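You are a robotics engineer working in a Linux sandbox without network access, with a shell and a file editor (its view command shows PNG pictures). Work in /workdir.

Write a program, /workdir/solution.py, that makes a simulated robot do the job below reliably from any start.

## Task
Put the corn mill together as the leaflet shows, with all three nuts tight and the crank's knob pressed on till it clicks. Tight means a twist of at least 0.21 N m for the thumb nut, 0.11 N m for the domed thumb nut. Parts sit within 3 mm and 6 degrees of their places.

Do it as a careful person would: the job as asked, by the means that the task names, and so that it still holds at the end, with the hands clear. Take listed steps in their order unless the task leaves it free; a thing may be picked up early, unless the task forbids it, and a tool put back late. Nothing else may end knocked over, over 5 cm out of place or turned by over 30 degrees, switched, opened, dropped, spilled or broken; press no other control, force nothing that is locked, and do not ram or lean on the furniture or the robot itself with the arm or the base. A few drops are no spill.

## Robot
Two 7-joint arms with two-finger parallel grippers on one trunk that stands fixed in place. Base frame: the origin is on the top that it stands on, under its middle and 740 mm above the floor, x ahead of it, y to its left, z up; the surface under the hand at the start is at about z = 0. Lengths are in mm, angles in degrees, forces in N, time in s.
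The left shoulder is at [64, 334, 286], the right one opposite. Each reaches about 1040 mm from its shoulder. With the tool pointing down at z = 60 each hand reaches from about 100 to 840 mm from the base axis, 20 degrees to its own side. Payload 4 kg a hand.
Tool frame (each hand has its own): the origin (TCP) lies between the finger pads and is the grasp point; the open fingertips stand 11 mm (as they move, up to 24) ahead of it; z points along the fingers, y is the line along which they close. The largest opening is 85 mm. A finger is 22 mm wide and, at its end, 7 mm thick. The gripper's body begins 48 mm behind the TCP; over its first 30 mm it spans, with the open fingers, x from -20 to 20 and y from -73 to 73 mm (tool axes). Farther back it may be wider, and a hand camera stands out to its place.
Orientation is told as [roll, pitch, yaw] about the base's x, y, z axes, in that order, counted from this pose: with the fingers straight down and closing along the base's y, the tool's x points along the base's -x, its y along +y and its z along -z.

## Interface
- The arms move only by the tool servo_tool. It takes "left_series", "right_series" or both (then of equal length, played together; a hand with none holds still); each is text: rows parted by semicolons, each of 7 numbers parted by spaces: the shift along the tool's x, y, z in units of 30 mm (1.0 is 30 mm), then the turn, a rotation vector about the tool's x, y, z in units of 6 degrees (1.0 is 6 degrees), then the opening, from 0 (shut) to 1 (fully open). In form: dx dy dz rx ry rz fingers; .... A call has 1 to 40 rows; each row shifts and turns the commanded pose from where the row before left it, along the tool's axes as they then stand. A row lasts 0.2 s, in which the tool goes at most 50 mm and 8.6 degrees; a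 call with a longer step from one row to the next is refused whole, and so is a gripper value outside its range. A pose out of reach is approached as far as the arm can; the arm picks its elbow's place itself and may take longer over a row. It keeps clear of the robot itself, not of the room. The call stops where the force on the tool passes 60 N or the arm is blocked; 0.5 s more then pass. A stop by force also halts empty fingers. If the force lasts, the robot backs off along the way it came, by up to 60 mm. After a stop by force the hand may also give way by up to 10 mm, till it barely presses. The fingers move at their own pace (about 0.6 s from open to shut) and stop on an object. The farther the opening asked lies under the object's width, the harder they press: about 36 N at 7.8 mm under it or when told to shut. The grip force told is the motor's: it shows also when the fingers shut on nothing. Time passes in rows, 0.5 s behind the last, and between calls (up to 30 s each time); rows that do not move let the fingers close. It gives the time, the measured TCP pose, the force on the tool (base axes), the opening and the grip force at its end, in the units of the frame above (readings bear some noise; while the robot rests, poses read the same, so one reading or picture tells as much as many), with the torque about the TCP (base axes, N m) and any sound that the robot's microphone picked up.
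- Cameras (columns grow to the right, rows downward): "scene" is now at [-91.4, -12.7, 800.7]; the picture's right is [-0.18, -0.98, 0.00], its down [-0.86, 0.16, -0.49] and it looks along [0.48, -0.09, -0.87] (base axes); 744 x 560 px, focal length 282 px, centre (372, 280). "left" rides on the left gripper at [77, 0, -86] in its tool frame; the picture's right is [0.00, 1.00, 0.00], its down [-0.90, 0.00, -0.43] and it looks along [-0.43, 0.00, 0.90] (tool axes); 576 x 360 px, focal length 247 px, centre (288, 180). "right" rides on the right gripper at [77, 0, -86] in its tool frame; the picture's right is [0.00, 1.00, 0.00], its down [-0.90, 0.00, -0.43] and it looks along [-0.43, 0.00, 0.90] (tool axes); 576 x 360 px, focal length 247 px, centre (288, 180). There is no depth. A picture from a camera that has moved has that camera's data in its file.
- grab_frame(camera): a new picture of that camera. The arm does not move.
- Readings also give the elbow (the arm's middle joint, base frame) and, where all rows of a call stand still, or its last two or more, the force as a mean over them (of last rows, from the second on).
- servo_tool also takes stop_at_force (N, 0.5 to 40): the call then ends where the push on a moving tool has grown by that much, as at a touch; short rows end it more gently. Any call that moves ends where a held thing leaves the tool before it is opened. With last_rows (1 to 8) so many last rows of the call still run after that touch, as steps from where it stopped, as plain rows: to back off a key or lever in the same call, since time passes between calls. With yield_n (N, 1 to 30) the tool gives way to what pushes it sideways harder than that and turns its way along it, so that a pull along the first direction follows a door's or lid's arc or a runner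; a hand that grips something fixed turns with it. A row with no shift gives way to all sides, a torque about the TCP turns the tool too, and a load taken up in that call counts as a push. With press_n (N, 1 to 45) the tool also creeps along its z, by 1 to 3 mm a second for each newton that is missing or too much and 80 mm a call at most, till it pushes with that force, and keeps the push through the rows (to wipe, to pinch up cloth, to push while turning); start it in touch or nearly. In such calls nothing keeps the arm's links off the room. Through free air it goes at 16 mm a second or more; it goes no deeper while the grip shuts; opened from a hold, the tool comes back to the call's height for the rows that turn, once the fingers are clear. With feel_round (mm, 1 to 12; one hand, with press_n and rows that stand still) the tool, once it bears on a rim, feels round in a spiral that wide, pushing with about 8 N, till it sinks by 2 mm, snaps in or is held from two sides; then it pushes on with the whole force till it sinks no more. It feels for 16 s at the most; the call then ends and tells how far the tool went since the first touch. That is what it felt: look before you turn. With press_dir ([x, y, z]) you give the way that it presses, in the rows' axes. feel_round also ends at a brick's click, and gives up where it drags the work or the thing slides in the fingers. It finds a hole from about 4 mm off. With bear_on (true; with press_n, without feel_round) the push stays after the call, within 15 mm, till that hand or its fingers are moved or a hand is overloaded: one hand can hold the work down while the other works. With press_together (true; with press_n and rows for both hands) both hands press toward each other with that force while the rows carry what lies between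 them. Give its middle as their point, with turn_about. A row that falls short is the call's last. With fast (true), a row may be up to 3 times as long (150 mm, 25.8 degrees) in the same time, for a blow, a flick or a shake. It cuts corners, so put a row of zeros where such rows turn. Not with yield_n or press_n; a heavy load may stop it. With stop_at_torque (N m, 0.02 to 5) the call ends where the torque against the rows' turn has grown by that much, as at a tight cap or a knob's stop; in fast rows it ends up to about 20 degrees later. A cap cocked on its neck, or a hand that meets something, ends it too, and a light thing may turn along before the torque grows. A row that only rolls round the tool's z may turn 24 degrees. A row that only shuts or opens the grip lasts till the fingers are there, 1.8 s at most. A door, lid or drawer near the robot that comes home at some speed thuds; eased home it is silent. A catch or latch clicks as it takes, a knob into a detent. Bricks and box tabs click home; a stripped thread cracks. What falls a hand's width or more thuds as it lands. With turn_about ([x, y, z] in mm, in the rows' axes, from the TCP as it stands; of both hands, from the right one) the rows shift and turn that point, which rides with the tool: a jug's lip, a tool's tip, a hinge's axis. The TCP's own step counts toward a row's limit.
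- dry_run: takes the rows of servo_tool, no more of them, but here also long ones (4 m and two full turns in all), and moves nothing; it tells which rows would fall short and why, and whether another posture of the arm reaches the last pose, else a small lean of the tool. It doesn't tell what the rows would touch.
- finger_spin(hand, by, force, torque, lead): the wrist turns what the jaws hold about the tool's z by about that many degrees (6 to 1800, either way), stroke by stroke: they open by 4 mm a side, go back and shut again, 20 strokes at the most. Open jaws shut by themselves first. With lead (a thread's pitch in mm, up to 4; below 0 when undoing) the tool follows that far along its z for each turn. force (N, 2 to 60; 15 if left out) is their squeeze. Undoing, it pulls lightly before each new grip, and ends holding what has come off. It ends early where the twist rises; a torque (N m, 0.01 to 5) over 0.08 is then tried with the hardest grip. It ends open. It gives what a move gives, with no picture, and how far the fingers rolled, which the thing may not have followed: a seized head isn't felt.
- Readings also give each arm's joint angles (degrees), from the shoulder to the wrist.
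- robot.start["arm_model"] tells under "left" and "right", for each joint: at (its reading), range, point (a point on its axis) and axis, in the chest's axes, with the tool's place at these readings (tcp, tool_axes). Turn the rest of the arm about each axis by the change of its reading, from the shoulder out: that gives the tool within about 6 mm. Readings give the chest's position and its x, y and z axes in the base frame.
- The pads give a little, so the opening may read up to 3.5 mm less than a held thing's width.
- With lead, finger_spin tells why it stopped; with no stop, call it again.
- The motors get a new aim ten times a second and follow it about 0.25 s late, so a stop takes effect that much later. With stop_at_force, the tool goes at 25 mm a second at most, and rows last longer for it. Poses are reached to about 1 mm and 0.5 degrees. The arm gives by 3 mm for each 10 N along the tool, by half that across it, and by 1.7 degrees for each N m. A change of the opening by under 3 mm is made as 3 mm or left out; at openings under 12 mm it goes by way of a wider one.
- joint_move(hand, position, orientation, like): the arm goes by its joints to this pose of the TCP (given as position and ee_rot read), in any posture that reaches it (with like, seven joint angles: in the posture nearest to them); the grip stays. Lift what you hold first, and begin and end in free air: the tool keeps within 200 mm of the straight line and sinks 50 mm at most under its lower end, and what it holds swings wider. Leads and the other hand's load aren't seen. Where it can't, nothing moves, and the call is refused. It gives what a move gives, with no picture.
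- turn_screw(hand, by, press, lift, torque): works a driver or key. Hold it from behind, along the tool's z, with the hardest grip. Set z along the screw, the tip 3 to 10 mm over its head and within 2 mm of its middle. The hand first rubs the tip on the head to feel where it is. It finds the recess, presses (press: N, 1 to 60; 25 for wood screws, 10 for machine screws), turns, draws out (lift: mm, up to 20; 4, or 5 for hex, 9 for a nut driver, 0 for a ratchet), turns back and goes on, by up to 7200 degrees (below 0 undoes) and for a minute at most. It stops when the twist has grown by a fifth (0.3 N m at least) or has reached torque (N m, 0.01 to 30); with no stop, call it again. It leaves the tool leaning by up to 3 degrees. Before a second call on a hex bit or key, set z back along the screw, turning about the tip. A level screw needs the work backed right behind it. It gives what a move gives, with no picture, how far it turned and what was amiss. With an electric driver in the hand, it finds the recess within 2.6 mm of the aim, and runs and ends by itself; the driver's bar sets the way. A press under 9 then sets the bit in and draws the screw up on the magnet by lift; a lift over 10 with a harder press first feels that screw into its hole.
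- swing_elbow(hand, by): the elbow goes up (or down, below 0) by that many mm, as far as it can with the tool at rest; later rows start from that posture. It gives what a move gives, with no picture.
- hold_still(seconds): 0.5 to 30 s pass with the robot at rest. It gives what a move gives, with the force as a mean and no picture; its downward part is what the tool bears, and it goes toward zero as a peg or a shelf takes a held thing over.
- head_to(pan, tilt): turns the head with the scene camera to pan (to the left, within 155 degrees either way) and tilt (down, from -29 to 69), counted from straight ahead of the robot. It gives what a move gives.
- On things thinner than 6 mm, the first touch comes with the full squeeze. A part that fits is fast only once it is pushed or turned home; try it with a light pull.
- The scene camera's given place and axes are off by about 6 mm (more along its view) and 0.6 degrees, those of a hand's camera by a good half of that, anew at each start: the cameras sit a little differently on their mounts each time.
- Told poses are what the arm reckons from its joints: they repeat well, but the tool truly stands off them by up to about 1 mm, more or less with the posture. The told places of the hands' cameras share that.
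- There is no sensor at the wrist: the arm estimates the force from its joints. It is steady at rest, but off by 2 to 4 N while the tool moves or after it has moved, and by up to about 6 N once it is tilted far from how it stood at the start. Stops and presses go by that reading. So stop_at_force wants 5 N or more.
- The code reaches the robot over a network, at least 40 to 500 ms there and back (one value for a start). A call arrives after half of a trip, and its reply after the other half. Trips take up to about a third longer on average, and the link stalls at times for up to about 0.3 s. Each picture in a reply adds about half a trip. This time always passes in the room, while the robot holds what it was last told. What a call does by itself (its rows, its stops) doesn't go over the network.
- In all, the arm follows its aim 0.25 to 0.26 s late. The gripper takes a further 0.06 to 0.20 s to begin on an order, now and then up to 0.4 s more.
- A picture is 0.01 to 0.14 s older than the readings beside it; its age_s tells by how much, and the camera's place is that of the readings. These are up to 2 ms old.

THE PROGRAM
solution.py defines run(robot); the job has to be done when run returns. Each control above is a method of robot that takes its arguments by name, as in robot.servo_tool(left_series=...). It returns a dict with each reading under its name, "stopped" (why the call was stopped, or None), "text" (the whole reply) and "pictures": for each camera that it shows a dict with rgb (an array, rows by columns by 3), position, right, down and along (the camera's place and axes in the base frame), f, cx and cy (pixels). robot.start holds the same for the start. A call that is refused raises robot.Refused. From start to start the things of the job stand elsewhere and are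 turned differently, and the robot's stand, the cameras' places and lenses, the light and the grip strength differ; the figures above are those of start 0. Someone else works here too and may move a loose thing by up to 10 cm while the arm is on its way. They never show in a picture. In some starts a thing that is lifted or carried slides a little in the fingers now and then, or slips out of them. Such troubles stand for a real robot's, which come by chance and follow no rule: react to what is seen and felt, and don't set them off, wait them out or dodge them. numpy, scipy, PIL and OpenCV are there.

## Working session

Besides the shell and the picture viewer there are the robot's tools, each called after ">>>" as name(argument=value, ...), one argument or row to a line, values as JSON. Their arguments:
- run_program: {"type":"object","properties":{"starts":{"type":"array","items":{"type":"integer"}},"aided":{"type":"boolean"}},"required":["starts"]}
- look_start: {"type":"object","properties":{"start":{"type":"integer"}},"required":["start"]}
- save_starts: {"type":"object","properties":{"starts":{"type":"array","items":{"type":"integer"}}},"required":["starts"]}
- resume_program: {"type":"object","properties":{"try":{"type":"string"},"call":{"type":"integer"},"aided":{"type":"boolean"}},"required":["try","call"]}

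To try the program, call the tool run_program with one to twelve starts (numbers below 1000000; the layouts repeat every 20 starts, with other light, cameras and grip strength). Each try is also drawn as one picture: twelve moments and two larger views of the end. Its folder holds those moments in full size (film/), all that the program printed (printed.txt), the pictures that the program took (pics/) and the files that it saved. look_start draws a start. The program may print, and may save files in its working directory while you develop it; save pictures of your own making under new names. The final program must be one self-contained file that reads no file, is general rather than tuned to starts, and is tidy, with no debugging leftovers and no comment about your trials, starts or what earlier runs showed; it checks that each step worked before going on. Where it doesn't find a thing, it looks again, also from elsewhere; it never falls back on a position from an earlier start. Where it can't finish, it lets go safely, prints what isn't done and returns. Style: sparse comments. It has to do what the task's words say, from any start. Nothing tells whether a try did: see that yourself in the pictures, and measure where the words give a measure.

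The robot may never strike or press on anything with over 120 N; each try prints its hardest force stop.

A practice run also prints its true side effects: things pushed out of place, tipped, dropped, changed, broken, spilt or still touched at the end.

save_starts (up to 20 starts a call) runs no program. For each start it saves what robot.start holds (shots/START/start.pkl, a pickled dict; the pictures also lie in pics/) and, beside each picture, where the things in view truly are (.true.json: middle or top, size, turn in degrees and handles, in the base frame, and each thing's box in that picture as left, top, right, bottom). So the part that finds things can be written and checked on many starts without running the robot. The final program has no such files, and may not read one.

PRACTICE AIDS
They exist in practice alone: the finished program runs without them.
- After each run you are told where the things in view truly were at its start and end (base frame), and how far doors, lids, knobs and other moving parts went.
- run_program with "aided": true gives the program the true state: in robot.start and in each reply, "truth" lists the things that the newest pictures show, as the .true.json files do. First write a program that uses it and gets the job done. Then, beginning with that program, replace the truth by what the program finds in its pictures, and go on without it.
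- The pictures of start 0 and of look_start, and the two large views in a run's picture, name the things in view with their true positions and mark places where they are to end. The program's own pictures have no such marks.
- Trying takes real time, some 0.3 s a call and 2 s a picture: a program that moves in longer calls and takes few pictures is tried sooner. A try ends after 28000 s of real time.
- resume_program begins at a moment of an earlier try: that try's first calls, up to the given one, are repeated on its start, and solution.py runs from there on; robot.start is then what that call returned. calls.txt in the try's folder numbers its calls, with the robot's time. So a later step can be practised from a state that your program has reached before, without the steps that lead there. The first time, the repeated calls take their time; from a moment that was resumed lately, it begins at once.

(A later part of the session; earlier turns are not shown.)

>>> run_program(
  starts=[212,213,214,215,216,217,218,219,220,221,222,223],
)

```text
start 212: the program ran to its end; ended at 2286 s after 790 calls; force stops 0; side effects: none; picture: runs/023_start212/film.png
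truly, at the start (base frame, mm): corn mill case middle [348.0, -176.0, 88.0], turned -81.0 degrees; meal drawer middle [137.0, 30.0, 22.0], turned 158.0 degrees; ring burr middle [299.0, 109.0, 13.0], turned 68.0 degrees; spindle middle [214.0, 297.0, 84.0], turned -106.0 degrees; cone burr middle [161.0, -167.0, 16.0], turned 54.0 degrees; hopper middle [407.0, 87.0, 29.0], turned -90.0 degrees; bridge middle [491.0, -481.0, 6.0], turned -98.0 degrees; brass bush middle [408.0, -519.0, 12.0], turned -147.0 degrees; setting ring middle [270.0, -337.0, 8.0], turned -36.0 degrees; crank middle [277.0, -493.0, 16.0], turned 84.0 degrees; sleeve middle [490.0, 178.0, 38.0], turned -64.0 degrees; sleeve middle [299.0, 242.0, 38.0], turned -76.0 degrees; thumb nut middle [527.0, -627.0, 8.0], turned -69.0 degrees; thumb nut middle [162.0, -234.0, 8.0], turned -110.0 degrees; domed thumb nut middle [210.0, -287.0, 10.0], turned -82.0 degrees; crank knob middle [348.0, -348.0, 15.0], turned 27.0 degrees
truly, at the end (base frame, mm): corn mill case middle [348.0, -176.0, 88.0], turned -81.0 degrees; meal drawer middle [327.0, -178.0, 34.0], turned -81.0 degrees; ring burr middle [348.0, -176.0, 87.0], turned 138.0 degrees; cone burr middle [348.0, -176.0, 100.0], turned 0.0 degrees; hopper middle [349.0, -177.0, 121.0], turned 56.0 degrees; bridge middle [349.0, -176.0, 156.0], turned 99.0 degrees; setting ring middle [349.0, -177.0, 183.0], turned 3.0 degrees; crank middle [353.0, -217.0, 204.0], turned -84.0 degrees; sleeve middle [335.0, -89.0, 112.0], turned -84.0 degrees; sleeve middle [362.0, -263.0, 112.0], turned -21.0 degrees; thumb nut middle [335.0, -89.0, 170.0], turned 34.0 degrees; thumb nut middle [361.0, -263.0, 170.0], turned -1.0 degrees; domed thumb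 nut middle [349.0, -177.0, 213.0], turned -134.0 degrees; crank knob middle [358.0, -258.0, 220.0], turned -109.0 degrees; spindle holder middle [214.0, 297.0, 14.0], turned -106.0 degrees
drawer: the drawer slipped out of the fingers
drawer: the drawer does not enter
knob: the knob slipped out of the fingers
knob: the knob slipped out of the fingers
The mill is put together.

start 213: the program ran to its end; ended at 1711 s after 640 calls; force stops 0; side effects: none; picture: runs/023_start213/film.png
truly, at the start (base frame, mm): corn mill case middle [419.0, -108.0, 88.0], turned -107.0 degrees; meal drawer middle [210.0, 2.0, 22.0], turned 4.0 degrees; ring burr middle [397.0, 368.0, 13.0], turned -90.0 degrees; spindle middle [238.0, 271.0, 84.0], turned -89.0 degrees; cone burr middle [371.0, 120.0, 16.0], turned 46.0 degrees; hopper middle [596.0, 187.0, 29.0], turned 127.0 degrees; bridge middle [454.0, -447.0, 6.0], turned -91.0 degrees; brass bush middle [582.0, -424.0, 12.0], turned 134.0 degrees; setting ring middle [229.0, -500.0, 8.0], turned -37.0 degrees; crank middle [323.0, -360.0, 16.0], turned -70.0 degrees; sleeve middle [386.0, 182.0, 38.0], turned -113.0 degrees; sleeve middle [344.0, 223.0, 38.0], turned -53.0 degrees; thumb nut middle [271.0, -269.0, 8.0], turned -2.0 degrees; thumb nut middle [522.0, -595.0, 8.0], turned 22.0 degrees; domed thumb nut middle [401.0, -369.0, 10.0], turned -121.0 degrees; crank knob middle [231.0, -372.0, 15.0], turned -18.0 degrees
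truly, at the end (base frame, mm): corn mill case middle [419.0, -108.0, 88.0], turned -107.0 degrees; meal drawer middle [399.0, -102.0, 34.0], turned -107.0 degrees; ring burr middle [419.0, -109.0, 87.0], turned -151.0 degrees; cone burr middle [420.0, -108.0, 100.0], turned -154.0 degrees; hopper middle [418.0, -109.0, 121.0], turned -146.0 degrees; bridge middle [420.0, -108.0, 156.0], turned 73.0 degrees; brass bush middle [420.0, -108.0, 162.0], turned -94.0 degrees; setting ring middle [420.0, -109.0, 183.0], turned 124.0 degrees; crank middle [407.0, -147.0, 204.0], turned -109.0 degrees; sleeve middle [393.0, -193.0, 112.0], turned -145.0 degrees; sleeve middle [445.0, -24.0, 112.0], turned -145.0 degrees; thumb nut middle [394.0, -192.0, 170.0], turned -13.0 degrees; thumb nut middle [445.0, -24.0, 170.0], turned 171.0 degrees; domed thumb nut middle [420.0, -109.0, 213.0], turned 176.0 degrees; crank knob middle [394.0, -186.0, 220.0], turned -11.0 degrees; spindle holder middle [238.0, 271.0, 14.0], turned -89.0 degrees
The mill is put together.

start 214: the program ran to its end; ended at 1703 s after 613 calls; force stops 0; side effects: none; picture: runs/023_start214/film.png
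truly, at the start (base frame, mm): corn mill case middle [408.0, -77.0, 88.0], turned -70.0 degrees; meal drawer middle [219.0, -23.0, 22.0], turned 21.0 degrees; ring burr middle [536.0, 232.0, 13.0], turned -130.0 degrees; spindle middle [306.0, 339.0, 84.0], turned -108.0 degrees; cone burr middle [197.0, 163.0, 16.0], turned 150.0 degrees; hopper middle [386.0, 128.0, 29.0], turned -80.0 degrees; bridge middle [161.0, -341.0, 6.0], turned 96.0 degrees; brass bush middle [227.0, -354.0, 12.0], turned -70.0 degrees; setting ring middle [492.0, -343.0, 8.0], turned 112.0 degrees; crank middle [342.0, -283.0, 16.0], turned 91.0 degrees; sleeve middle [475.0, 334.0, 38.0], turned -81.0 degrees; sleeve middle [366.0, 277.0, 38.0], turned -113.0 degrees; thumb nut middle [412.0, -328.0, 8.0], turned 12.0 degrees; thumb nut middle [252.0, -487.0, 8.0], turned -14.0 degrees; domed thumb nut middle [573.0, -292.0, 10.0], turned -8.0 degrees; crank knob middle [260.0, -165.0, 15.0], turned -69.0 degrees
truly, at the end (base frame, mm): corn mill case middle [408.0, -77.0, 88.0], turned -70.0 degrees; meal drawer middle [388.0, -84.0, 34.0], turned -70.0 degrees; ring burr middle [409.0, -77.0, 87.0], turned -155.0 degrees; cone burr middle [408.0, -77.0, 100.0], turned 46.0 degrees; hopper middle [408.0, -77.0, 121.0], turned -104.0 degrees; bridge middle [409.0, -77.0, 156.0], turned 110.0 degrees; setting ring middle [409.0, -78.0, 183.0], turned 150.0 degrees; crank middle [422.0, -116.0, 204.0], turned -72.0 degrees; sleeve middle [438.0, -161.0, 112.0], turned -136.0 degrees; sleeve middle [378.0, 6.0, 112.0], turned 177.0 degrees; thumb nut middle [438.0, -160.0, 170.0], turned 7.0 degrees; thumb nut middle [378.0, 5.0, 170.0], turned -172.0 degrees; domed thumb nut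 middle [410.0, -78.0, 213.0], turned -171.0 degrees; crank knob middle [434.0, -156.0, 220.0], turned 112.0 degrees; spindle holder middle [306.0, 339.0, 14.0], turned -108.0 degrees
The mill is put together.

start 215: the program ran to its end; ended at 1789 s after 673 calls; force stops 0; side effects: none; picture: runs/023_start215/film.png
truly, at the start (base frame, mm): corn mill case middle [237.0, 41.0, 88.0], turned -175.0 degrees; meal drawer middle [570.0, 386.0, 22.0], turned 64.0 degrees; ring burr middle [263.0, 252.0, 13.0], turned 7.0 degrees; spindle middle [198.0, 346.0, 84.0], turned -125.0 degrees; cone burr middle [407.0, 3.0, 16.0], turned -5.0 degrees; hopper middle [374.0, 250.0, 29.0], turned -178.0 degrees; bridge middle [504.0, -377.0, 6.0], turned 80.0 degrees; brass bush middle [413.0, -401.0, 12.0], turned -45.0 degrees; setting ring middle [308.0, -489.0, 8.0], turned -145.0 degrees; crank middle [464.0, -88.0, 16.0], turned 104.0 degrees; sleeve middle [574.0, 248.0, 38.0], turned -59.0 degrees; sleeve middle [466.0, 240.0, 38.0], turned -128.0 degrees; thumb nut middle [401.0, -514.0, 8.0], turned -72.0 degrees; thumb nut middle [193.0, -199.0, 8.0], turned -8.0 degrees; domed thumb nut middle [326.0, -185.0, 10.0], turned 79.0 degrees; crank knob middle [166.0, -269.0, 15.0], turned -153.0 degrees
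truly, at the end (base frame, mm): corn mill case middle [237.0, 41.0, 88.0], turned -175.0 degrees; meal drawer middle [236.0, 62.0, 34.0], turned -175.0 degrees; ring burr middle [237.0, 41.0, 87.0], turned -33.0 degrees; cone burr middle [238.0, 41.0, 100.0], turned -165.0 degrees; hopper middle [237.0, 41.0, 121.0], turned 51.0 degrees; bridge middle [237.0, 41.0, 156.0], turned 5.0 degrees; brass bush middle [238.0, 41.0, 162.0], turned 36.0 degrees; setting ring middle [238.0, 41.0, 183.0], turned 16.0 degrees; crank middle [278.0, 43.0, 204.0], turned 3.0 degrees; sleeve middle [325.0, 49.0, 112.0], turned -99.0 degrees; sleeve middle [149.0, 34.0, 112.0], turned 51.0 degrees; thumb nut middle [325.0, 49.0, 170.0], turned -83.0 degrees; thumb nut middle [150.0, 33.0, 170.0], turned -90.0 degrees; domed thumb nut middle [238.0, 41.0, 213.0], turned 114.0 degrees; crank knob middle [320.0, 45.0, 220.0], turned 150.0 degrees; spindle holder middle [198.0, 346.0, 14.0], turned -125.0 degrees
drawer: the drawer slipped out of the fingers
knob: the knob slipped out of the fingers
knob: the knob slipped out of the fingers
The mill is put together.

start 216: the program ran to its end; ended at 1840 s after 690 calls; force stops 0; side effects: none; picture: runs/023_start216/film.png
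truly, at the start (base frame, mm): corn mill case middle [389.0, 47.0, 88.0], turned -93.0 degrees; meal drawer middle [214.0, 224.0, 22.0], turned -115.0 degrees; ring burr middle [242.0, 405.0, 13.0], turned -54.0 degrees; spindle middle [336.0, 390.0, 84.0], turned -118.0 degrees; cone burr middle [416.0, 391.0, 16.0], turned -147.0 degrees; hopper middle [452.0, 279.0, 29.0], turned -175.0 degrees; bridge middle [350.0, -420.0, 6.0], turned -167.0 degrees; brass bush middle [84.0, -241.0, 12.0], turned 164.0 degrees; setting ring middle [306.0, -240.0, 8.0], turned 127.0 degrees; crank middle [267.0, 43.0, 16.0], turned 68.0 degrees; sleeve middle [345.0, 305.0, 38.0], turned -55.0 degrees; sleeve middle [480.0, 370.0, 38.0], turned -115.0 degrees; thumb nut middle [344.0, -152.0, 8.0], turned 166.0 degrees; thumb nut middle [479.0, -334.0, 8.0], turned -61.0 degrees; domed thumb nut middle [219.0, -243.0, 10.0], turned 54.0 degrees; crank knob middle [419.0, -113.0, 15.0], turned 64.0 degrees
truly, at the end (base frame, mm): corn mill case middle [389.0, 47.0, 88.0], turned -93.0 degrees; meal drawer middle [368.0, 49.0, 34.0], turned -93.0 degrees; ring burr middle [389.0, 47.0, 87.0], turned -57.0 degrees; cone burr middle [389.0, 47.0, 100.0], turned 148.0 degrees; hopper middle [389.0, 47.0, 121.0], turned -27.0 degrees; bridge middle [389.0, 47.0, 156.0], turned -92.0 degrees; setting ring middle [389.0, 46.0, 183.0], turned -168.0 degrees; crank middle [386.0, 6.0, 204.0], turned -94.0 degrees; sleeve middle [393.0, 136.0, 112.0], turned -42.0 degrees; sleeve middle [386.0, -40.0, 112.0], turned 92.0 degrees; thumb nut middle [385.0, -41.0, 170.0], turned 144.0 degrees; thumb nut middle [393.0, 135.0, 170.0], turned -91.0 degrees; domed thumb nut middle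 [390.0, 46.0, 213.0], turned 36.0 degrees; crank knob middle [383.0, -36.0, 220.0], turned 69.0 degrees; spindle holder middle [336.0, 390.0, 14.0], turned -118.0 degrees
drawer: the drawer does not enter
drawer: the drawer cannot be put on in this grip
bush: the bush is not as it seemed
The mill is put together.

start 217: the program ran to its end; ended at 1982 s after 794 calls; force stops 0; side effects: none; picture: runs/023_start217/film.png
truly, at the start (base frame, mm): corn mill case middle [421.0, -173.0, 88.0], turned -77.0 degrees; meal drawer middle [261.0, 31.0, 22.0], turned -4.0 degrees; ring burr middle [308.0, 350.0, 13.0], turned 72.0 degrees; spindle middle [217.0, 286.0, 84.0], turned -119.0 degrees; cone burr middle [248.0, -96.0, 16.0], turned 113.0 degrees; hopper middle [419.0, 70.0, 29.0], turned 28.0 degrees; bridge middle [529.0, -428.0, 6.0], turned -26.0 degrees; setting ring middle [384.0, -665.0, 8.0], turned 129.0 degrees; crank middle [152.0, -113.0, 16.0], turned 177.0 degrees; sleeve middle [491.0, 190.0, 38.0], turned -60.0 degrees; sleeve middle [307.0, 187.0, 38.0], turned -77.0 degrees; thumb nut middle [330.0, -510.0, 8.0], turned -101.0 degrees; domed thumb nut middle [345.0, -339.0, 10.0], turned 168.0 degrees; crank knob middle [253.0, -584.0, 15.0], turned 124.0 degrees; leaflet middle [629.0, -135.0, 133.0], turned -90.0 degrees
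truly, at the end (base frame, mm): corn mill case middle [421.0, -174.0, 88.0], turned -77.0 degrees; meal drawer middle [400.0, -178.0, 34.0], turned -77.0 degrees; ring burr middle [422.0, -174.0, 87.0], turned -65.0 degrees; cone burr middle [422.0, -174.0, 100.0], turned -179.0 degrees; hopper middle [422.0, -173.0, 121.0], turned 176.0 degrees; bridge middle [421.0, -174.0, 156.0], turned 103.0 degrees; setting ring middle [422.0, -175.0, 183.0], turned 175.0 degrees; crank middle [428.0, -215.0, 204.0], turned -81.0 degrees; sleeve middle [402.0, -87.0, 112.0], turned 155.0 degrees; sleeve middle [440.0, -260.0, 112.0], turned -140.0 degrees; thumb nut middle [440.0, -259.0, 170.0], turned 105.0 degrees; thumb nut middle [402.0, -88.0, 170.0], turned -43.0 degrees; domed thumb nut middle [422.0, -175.0, 213.0], turned 39.0 degrees; crank knob middle [435.0, -256.0, 220.0], turned -84.0 degrees; spindle holder middle [217.0, 286.0, 14.0], turned -119.0 degrees
bush: the bush slipped out of the fingers
knob: the knob is not on its pin
The mill is put together.

start 218: the program ran to its end; ended at 1887 s after 652 calls; force stops 0; side effects: none; picture: runs/023_start218/film.png
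truly, at the start (base frame, mm): corn mill case middle [403.0, -49.0, 88.0], turned -95.0 degrees; meal drawer middle [191.0, -72.0, 22.0], turned 95.0 degrees; ring burr middle [236.0, 108.0, 13.0], turned -61.0 degrees; spindle middle [270.0, 334.0, 84.0], turned -74.0 degrees; cone burr middle [338.0, 142.0, 16.0], turned -145.0 degrees; hopper middle [452.0, 173.0, 29.0], turned -93.0 degrees; bridge middle [567.0, -407.0, 6.0], turned 70.0 degrees; brass bush middle [158.0, -312.0, 12.0], turned 33.0 degrees; setting ring middle [293.0, -327.0, 8.0], turned -59.0 degrees; crank middle [511.0, -201.0, 16.0], turned -178.0 degrees; sleeve middle [351.0, 309.0, 38.0], turned -59.0 degrees; sleeve middle [506.0, 381.0, 38.0], turned -113.0 degrees; thumb nut middle [209.0, -419.0, 8.0], turned -149.0 degrees; thumb nut middle [460.0, -383.0, 8.0], turned 65.0 degrees; domed thumb nut middle [327.0, -243.0, 10.0], turned 4.0 degrees; crank knob middle [239.0, -525.0, 15.0], turned -13.0 degrees
truly, at the end (base frame, mm): corn mill case middle [403.0, -49.0, 88.0], turned -95.0 degrees; meal drawer middle [382.0, -48.0, 34.0], turned -95.0 degrees; ring burr middle [404.0, -50.0, 87.0], turned 41.0 degrees; cone burr middle [403.0, -49.0, 100.0], turned -21.0 degrees; hopper middle [404.0, -51.0, 121.0], turned 23.0 degrees; bridge middle [403.0, -49.0, 156.0], turned 85.0 degrees; setting ring middle [403.0, -50.0, 183.0], turned 64.0 degrees; crank middle [398.0, -90.0, 204.0], turned -98.0 degrees; sleeve middle [410.0, 38.0, 112.0], turned -33.0 degrees; sleeve middle [396.0, -137.0, 112.0], turned -102.0 degrees; thumb nut middle [396.0, -137.0, 170.0], turned -58.0 degrees; thumb nut middle [410.0, 38.0, 170.0], turned 87.0 degrees; domed thumb nut middle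 [403.0, -50.0, 213.0], turned -106.0 degrees; crank knob middle [392.0, -131.0, 220.0], turned 131.0 degrees; spindle holder middle [270.0, 334.0, 14.0], turned -74.0 degrees
The mill is put together.

start 219: the program ran to its end; ended at 1712 s after 575 calls; force stops 0; side effects: none; picture: runs/023_start219/film.png
truly, at the start (base frame, mm): corn mill case middle [385.0, 106.0, 88.0], turned -93.0 degrees; meal drawer middle [266.0, 362.0, 22.0], turned 87.0 degrees; ring burr middle [69.0, 460.0, 13.0], turned -98.0 degrees; spindle middle [273.0, 524.0, 84.0], turned -101.0 degrees; cone burr middle [462.0, 465.0, 16.0], turned 179.0 degrees; hopper middle [199.0, 176.0, 29.0], turned 121.0 degrees; bridge middle [491.0, -330.0, 6.0], turned -97.0 degrees; brass bush middle [428.0, -94.0, 12.0], turned -73.0 degrees; setting ring middle [428.0, -150.0, 8.0], turned -40.0 degrees; crank middle [203.0, -79.0, 16.0], turned -169.0 degrees; sleeve middle [376.0, 379.0, 38.0], turned -54.0 degrees; sleeve middle [489.0, 523.0, 38.0], turned -114.0 degrees; thumb nut middle [366.0, -286.0, 8.0], turned 99.0 degrees; thumb nut middle [246.0, -165.0, 8.0], turned 21.0 degrees; domed thumb nut middle [257.0, 16.0, 10.0], turned -37.0 degrees; crank knob middle [322.0, -173.0, 15.0], turned -88.0 degrees
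truly, at the end (base frame, mm): corn mill case middle [385.0, 106.0, 88.0], turned -93.0 degrees; meal drawer middle [363.0, 108.0, 34.0], turned -93.0 degrees; ring burr middle [385.0, 106.0, 87.0], turned 48.0 degrees; cone burr middle [384.0, 107.0, 100.0], turned 114.0 degrees; hopper middle [384.0, 107.0, 121.0], turned -123.0 degrees; bridge middle [384.0, 107.0, 156.0], turned -93.0 degrees; setting ring middle [384.0, 106.0, 183.0], turned -101.0 degrees; crank middle [381.0, 66.0, 204.0], turned -94.0 degrees; sleeve middle [381.0, 19.0, 112.0], turned -102.0 degrees; sleeve middle [389.0, 195.0, 112.0], turned -147.0 degrees; thumb nut middle [380.0, 19.0, 170.0], turned -4.0 degrees; thumb nut middle [389.0, 194.0, 170.0], turned 121.0 degrees; domed thumb nut middle [384.0, 106.0, 213.0], turned -101.0 degrees; crank knob middle [378.0, 24.0, 220.0], turned -173.0 degrees
The mill is put together.

start 220: the program ran to its end; ended at 1699 s after 646 calls; force stops 0; side effects: none; picture: runs/023_start220/film.png
truly, at the start (base frame, mm): corn mill case middle [357.0, -110.0, 88.0], turned 163.0 degrees; meal drawer middle [201.0, 141.0, 22.0], turned 153.0 degrees; ring burr middle [569.0, 269.0, 13.0], turned -39.0 degrees; spindle middle [287.0, 338.0, 84.0], turned -64.0 degrees; cone burr middle [351.0, 259.0, 16.0], turned -48.0 degrees; hopper middle [422.0, 103.0, 29.0], turned -154.0 degrees; bridge middle [425.0, -459.0, 6.0], turned -6.0 degrees; brass bush middle [207.0, -322.0, 12.0], turned 102.0 degrees; crank middle [320.0, -362.0, 16.0], turned 149.0 degrees; sleeve middle [449.0, 219.0, 38.0], turned -91.0 degrees; sleeve middle [407.0, 334.0, 38.0], turned -100.0 degrees; thumb nut middle [154.0, -329.0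, 8.0], turned 38.0 degrees; thumb nut middle [258.0, -463.0, 8.0], turned -56.0 degrees; crank knob middle [253.0, -253.0, 15.0], turned -2.0 degrees; leaflet middle [620.0, -20.0, 133.0], turned -87.0 degrees
truly, at the end (base frame, mm): corn mill case middle [357.0, -110.0, 88.0], turned 163.0 degrees; meal drawer middle [363.0, -90.0, 34.0], turned 163.0 degrees; ring burr middle [357.0, -111.0, 87.0], turned -161.0 degrees; hopper middle [356.0, -111.0, 121.0], turned -36.0 degrees; bridge middle [357.0, -110.0, 156.0], turned -17.0 degrees; setting ring middle [356.0, -110.0, 183.0], turned -125.0 degrees; crank middle [318.0, -97.0, 204.0], turned 162.0 degrees; sleeve middle [273.0, -84.0, 112.0], turned -101.0 degrees; thumb nut middle [273.0, -85.0, 170.0], turned 21.0 degrees; thumb nut middle [441.0, -136.0, 170.0], turned 21.0 degrees; domed thumb nut middle [356.0, -110.0, 213.0], turned -112.0 degrees; crank knob middle [278.0, -84.0, 220.0], turned -35.0 degrees; spindle holder middle [287.0, 338.0, 14.0], turned -64.0 degrees
The mill is put together.

start 221: the program ran to its end; ended at 1783 s after 680 calls; force stops 0; side effects: none; picture: runs/023_start221/film.png
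truly, at the start (base frame, mm): corn mill case middle [333.0, -94.0, 88.0], turned 20.0 degrees; meal drawer middle [241.0, 116.0, 22.0], turned -92.0 degrees; ring burr middle [285.0, 437.0, 13.0], turned 148.0 degrees; spindle middle [256.0, 287.0, 84.0], turned -106.0 degrees; cone burr middle [568.0, 242.0, 16.0], turned 53.0 degrees; hopper middle [401.0, 97.0, 29.0], turned -75.0 degrees; bridge middle [504.0, -390.0, 6.0], turned -3.0 degrees; brass bush middle [304.0, -358.0, 12.0], turned -53.0 degrees; setting ring middle [378.0, -481.0, 8.0], turned 179.0 degrees; crank middle [469.0, -568.0, 16.0], turned -2.0 degrees; sleeve middle [501.0, 187.0, 38.0], turned -78.0 degrees; sleeve middle [314.0, 216.0, 38.0], turned -60.0 degrees; thumb nut middle [144.0, -121.0, 8.0], turned 124.0 degrees; thumb nut middle [170.0, 17.0, 8.0], turned 130.0 degrees; crank knob middle [168.0, -274.0, 15.0], turned 134.0 degrees; leaflet middle [579.0, -85.0, 133.0], turned -90.0 degrees
truly, at the end (base frame, mm): corn mill case middle [333.0, -94.0, 88.0], turned 20.0 degrees; meal drawer middle [341.0, -114.0, 34.0], turned 20.0 degrees; ring burr middle [333.0, -94.0, 87.0], turned -11.0 degrees; spindle middle [334.0, -94.0, 137.0], turned 109.0 degrees; cone burr middle [334.0, -93.0, 100.0], turned -3.0 degrees; hopper middle [333.0, -94.0, 121.0], turned -84.0 degrees; bridge middle [334.0, -94.0, 156.0], turned 20.0 degrees; brass bush middle [334.0, -94.0, 162.0], turned -69.0 degrees; setting ring middle [335.0, -94.0, 183.0], turned 126.0 degrees; crank middle [373.0, -80.0, 204.0], turned 19.0 degrees; sleeve middle [416.0, -64.0, 112.0], turned 122.0 degrees; sleeve middle [251.0, -125.0, 112.0], turned -69.0 degrees; thumb nut middle [251.0, -124.0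, 170.0], turned 98.0 degrees; thumb nut middle [416.0, -63.0, 170.0], turned 132.0 degrees; domed thumb nut middle [335.0, -93.0, 213.0], turned 161.0 degrees; crank knob middle [412.0, -66.0, 220.0], turned -157.0 degrees
thumb nut: the thumb nut slipped out of the fingers
thumb nut: the thumb nut slipped out of the fingers
domed nut: the domed nut slipped out of the fingers
The mill is put together.

start 222: the program ran to its end; ended at 1720 s after 682 calls; force stops 0; side effects: none; picture: runs/023_start222/film.png
truly, at the start (base frame, mm): corn mill case middle [390.0, 111.0, 88.0], turned -88.0 degrees; meal drawer middle [139.0, 195.0, 22.0], turned 173.0 degrees; ring burr middle [170.0, 399.0, 13.0], turned -47.0 degrees; spindle middle [258.0, 468.0, 84.0], turned -75.0 degrees; cone burr middle [584.0, 448.0, 16.0], turned 105.0 degrees; hopper middle [351.0, 338.0, 29.0], turned -67.0 degrees; bridge middle [421.0, -235.0, 6.0], turned -70.0 degrees; brass bush middle [119.0, 78.0, 12.0], turned 124.0 degrees; setting ring middle [376.0, -60.0, 8.0], turned -16.0 degrees; crank middle [295.0, -181.0, 16.0], turned 49.0 degrees; sleeve middle [465.0, 427.0, 38.0], turned -76.0 degrees; sleeve middle [407.0, 519.0, 38.0], turned -90.0 degrees; thumb nut middle [183.0, -326.0, 8.0], turned -9.0 degrees; thumb nut middle [244.0, 66.0, 8.0], turned -9.0 degrees; domed thumb nut middle [151.0, -384.0, 10.0], turned -11.0 degrees; crank knob middle [80.0, -247.0, 15.0], turned -95.0 degrees
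truly, at the end (base frame, mm): corn mill case middle [390.0, 110.0, 88.0], turned -88.0 degrees; meal drawer middle [369.0, 109.0, 34.0], turned -88.0 degrees; ring burr middle [390.0, 110.0, 87.0], turned -165.0 degrees; cone burr middle [390.0, 111.0, 100.0], turned 54.0 degrees; hopper middle [390.0, 110.0, 121.0], turned -109.0 degrees; bridge middle [391.0, 110.0, 156.0], turned -88.0 degrees; setting ring middle [390.0, 109.0, 183.0], turned 1.0 degrees; crank middle [390.0, 69.0, 204.0], turned -91.0 degrees; sleeve middle [387.0, 198.0, 112.0], turned -122.0 degrees; sleeve middle [393.0, 22.0, 112.0], turned -103.0 degrees; thumb nut middle [387.0, 198.0, 170.0], turned 120.0 degrees; thumb nut middle [393.0, 22.0, 170.0], turned 16.0 degrees; domed thumb nut middle [391.0, 109.0, 213.0], turned 112.0 degrees; crank knob middle [389.0, 27.0, 220.0], turned -90.0 degrees; spindle holder middle [257.0, 468.0, 14.0], turned -75.0 degrees
cone burr: the cone burr is not where it was
The mill is put together.

start 223: the program ran to its end; ended at 1776 s after 653 calls; force stops 0; side effects: none; picture: runs/023_start223/film.png
truly, at the start (base frame, mm): corn mill case middle [428.0, 1.0, 88.0], turned -93.0 degrees; meal drawer middle [122.0, 99.0, 22.0], turned 158.0 degrees; ring burr middle [234.0, 433.0, 13.0], turned -7.0 degrees; spindle middle [455.0, 462.0, 84.0], turned -89.0 degrees; cone burr middle [376.0, 511.0, 16.0], turned 4.0 degrees; hopper middle [393.0, 234.0, 29.0], turned -109.0 degrees; bridge middle [545.0, -250.0, 6.0], turned 14.0 degrees; brass bush middle [255.0, -53.0, 12.0], turned -124.0 degrees; setting ring middle [359.0, -303.0, 8.0], turned -18.0 degrees; crank middle [373.0, -189.0, 16.0], turned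 33.0 degrees; sleeve middle [517.0, 369.0, 38.0], turned -87.0 degrees; sleeve middle [402.0, 403.0, 38.0], turned -56.0 degrees; thumb nut middle [464.0, -142.0, 8.0], turned 90.0 degrees; thumb nut middle [321.0, 117.0, 8.0], turned 82.0 degrees; domed thumb nut middle [518.0, -384.0, 10.0], turned 172.0 degrees; crank knob middle [280.0, -192.0, 15.0], turned 21.0 degrees
truly, at the end (base frame, mm): corn mill case middle [428.0, 1.0, 88.0], turned -93.0 degrees; meal drawer middle [407.0, 2.0, 34.0], turned -93.0 degrees; ring burr middle [428.0, 1.0, 87.0], turned 21.0 degrees; cone burr middle [428.0, 0.0, 100.0], turned 87.0 degrees; hopper middle [427.0, 1.0, 121.0], turned -140.0 degrees; bridge middle [428.0, 0.0, 156.0], turned 87.0 degrees; setting ring middle [428.0, -1.0, 183.0], turned -45.0 degrees; crank middle [424.0, -41.0, 204.0], turned -96.0 degrees; sleeve middle [424.0, -88.0, 112.0], turned 90.0 degrees; sleeve middle [432.0, 89.0, 112.0], turned 133.0 degrees; thumb nut middle [424.0, -87.0, 170.0], turned -133.0 degrees; thumb nut middle [432.0, 88.0, 170.0], turned 22.0 degrees; domed thumb nut middle [428.0, -1.0, 213.0], turned -156.0 degrees; crank knob middle [420.0, -83.0, 220.0], turned -176.0 degrees
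bridge: the bridge is not where it was
The mill is put together.
```

```bash
cd /workdir && cmp solution.py old/final023.py && echo same && wc -l solution.py && ls runs | tail -14 && ls runs/023_start221 && grep -n "open(\|np.load\|pickle\|imwrite\|truth" solution.py | head
```

```text
same
2431 solution.py
022_start144
022_start148
023_start212
023_start213
023_start214
023_start215
023_start216
023_start217
023_start218
023_start219
023_start220
023_start221
023_start222
023_start223
calls.txt
film
film.png
pics
printed.txt
solution.py
```

View /workdir/runs/023_start221/film.png

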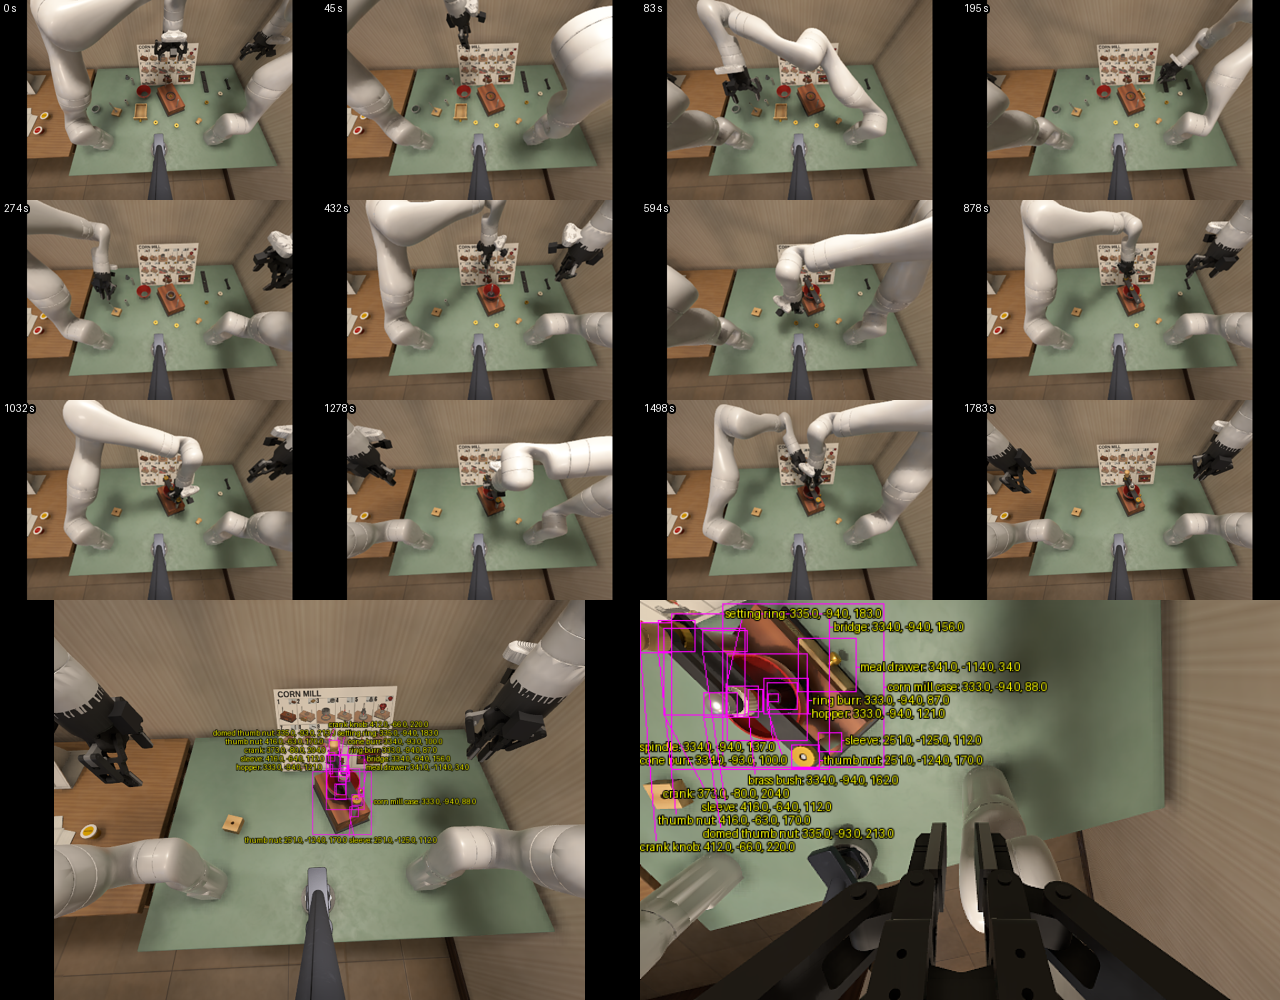

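View /workdir/runs/023_start215/film.png

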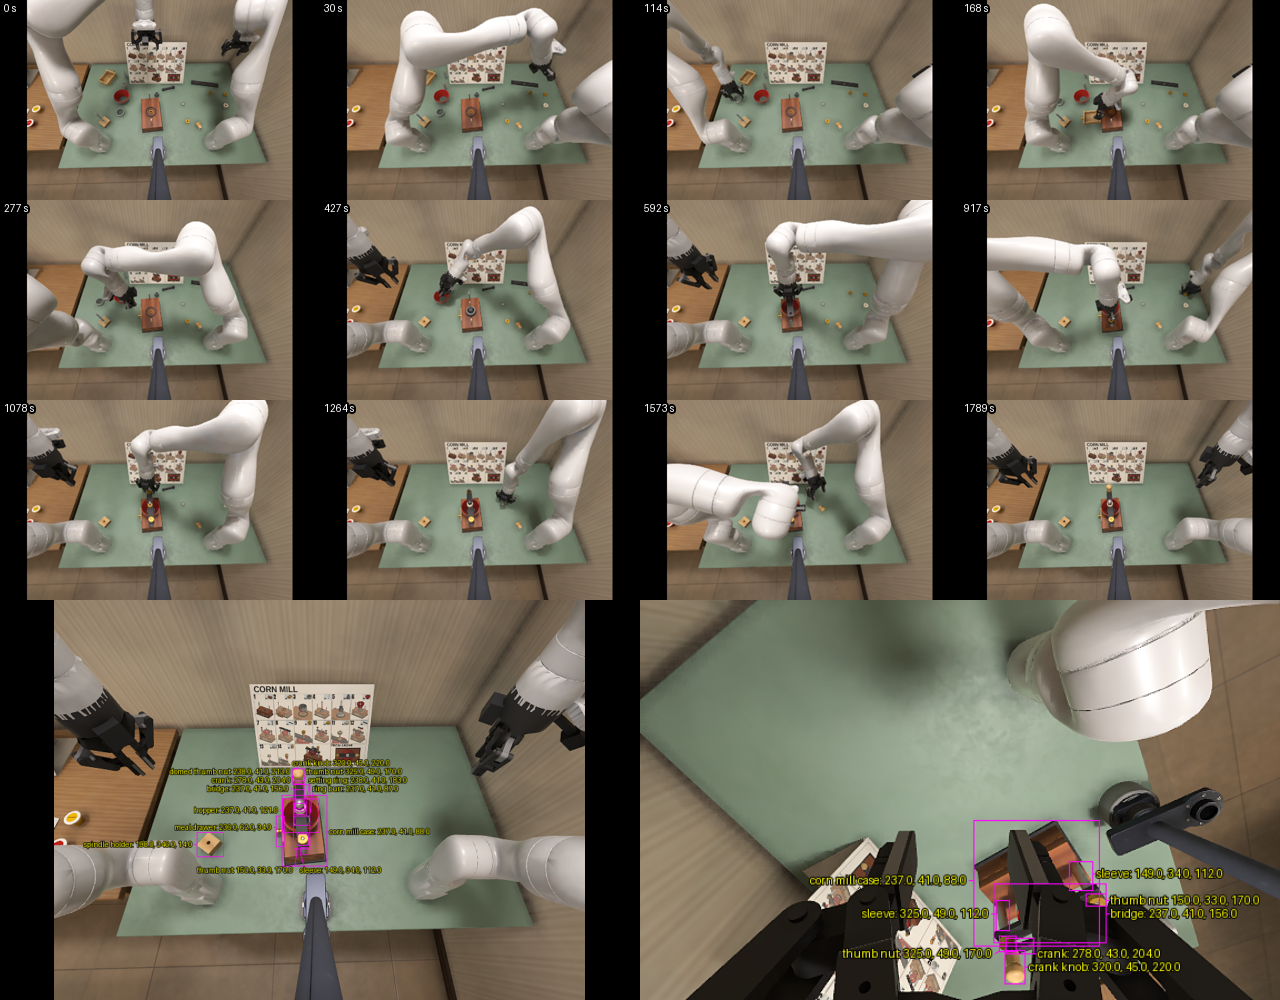

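```bash
cd /workdir && for s in $(seq 212 223); do echo "== $s $(cmp -s runs/023_start$s/solution.py solution.py && echo same-program)"; cat runs/023_start$s/printed.txt | cut -c1-160; done
```

```text
== 212 same-program
drawer: the drawer slipped out of the fingers
drawer: the drawer does not enter
knob: the knob slipped out of the fingers
knob: the knob slipped out of the fingers
The mill is put together.
== 213 same-program
The mill is put together.
== 214 same-program
The mill is put together.
== 215 same-program
drawer: the drawer slipped out of the fingers
knob: the knob slipped out of the fingers
knob: the knob slipped out of the fingers
The mill is put together.
== 216 same-program
drawer: the drawer does not enter
drawer: the drawer cannot be put on in this grip
bush: the bush is not as it seemed
The mill is put together.
== 217 same-program
bush: the bush slipped out of the fingers
knob: the knob is not on its pin
The mill is put together.
== 218 same-program
The mill is put together.
== 219 same-program
The mill is put together.
== 220 same-program
The mill is put together.
== 221 same-program
thumb nut: the thumb nut slipped out of the fingers
thumb nut: the thumb nut slipped out of the fingers
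domed nut: the domed nut slipped out of the fingers
The mill is put together.
== 222 same-program
cone burr: the cone burr is not where it was
The mill is put together.
== 223 same-program
bridge: the bridge is not where it was
The mill is put together.
```

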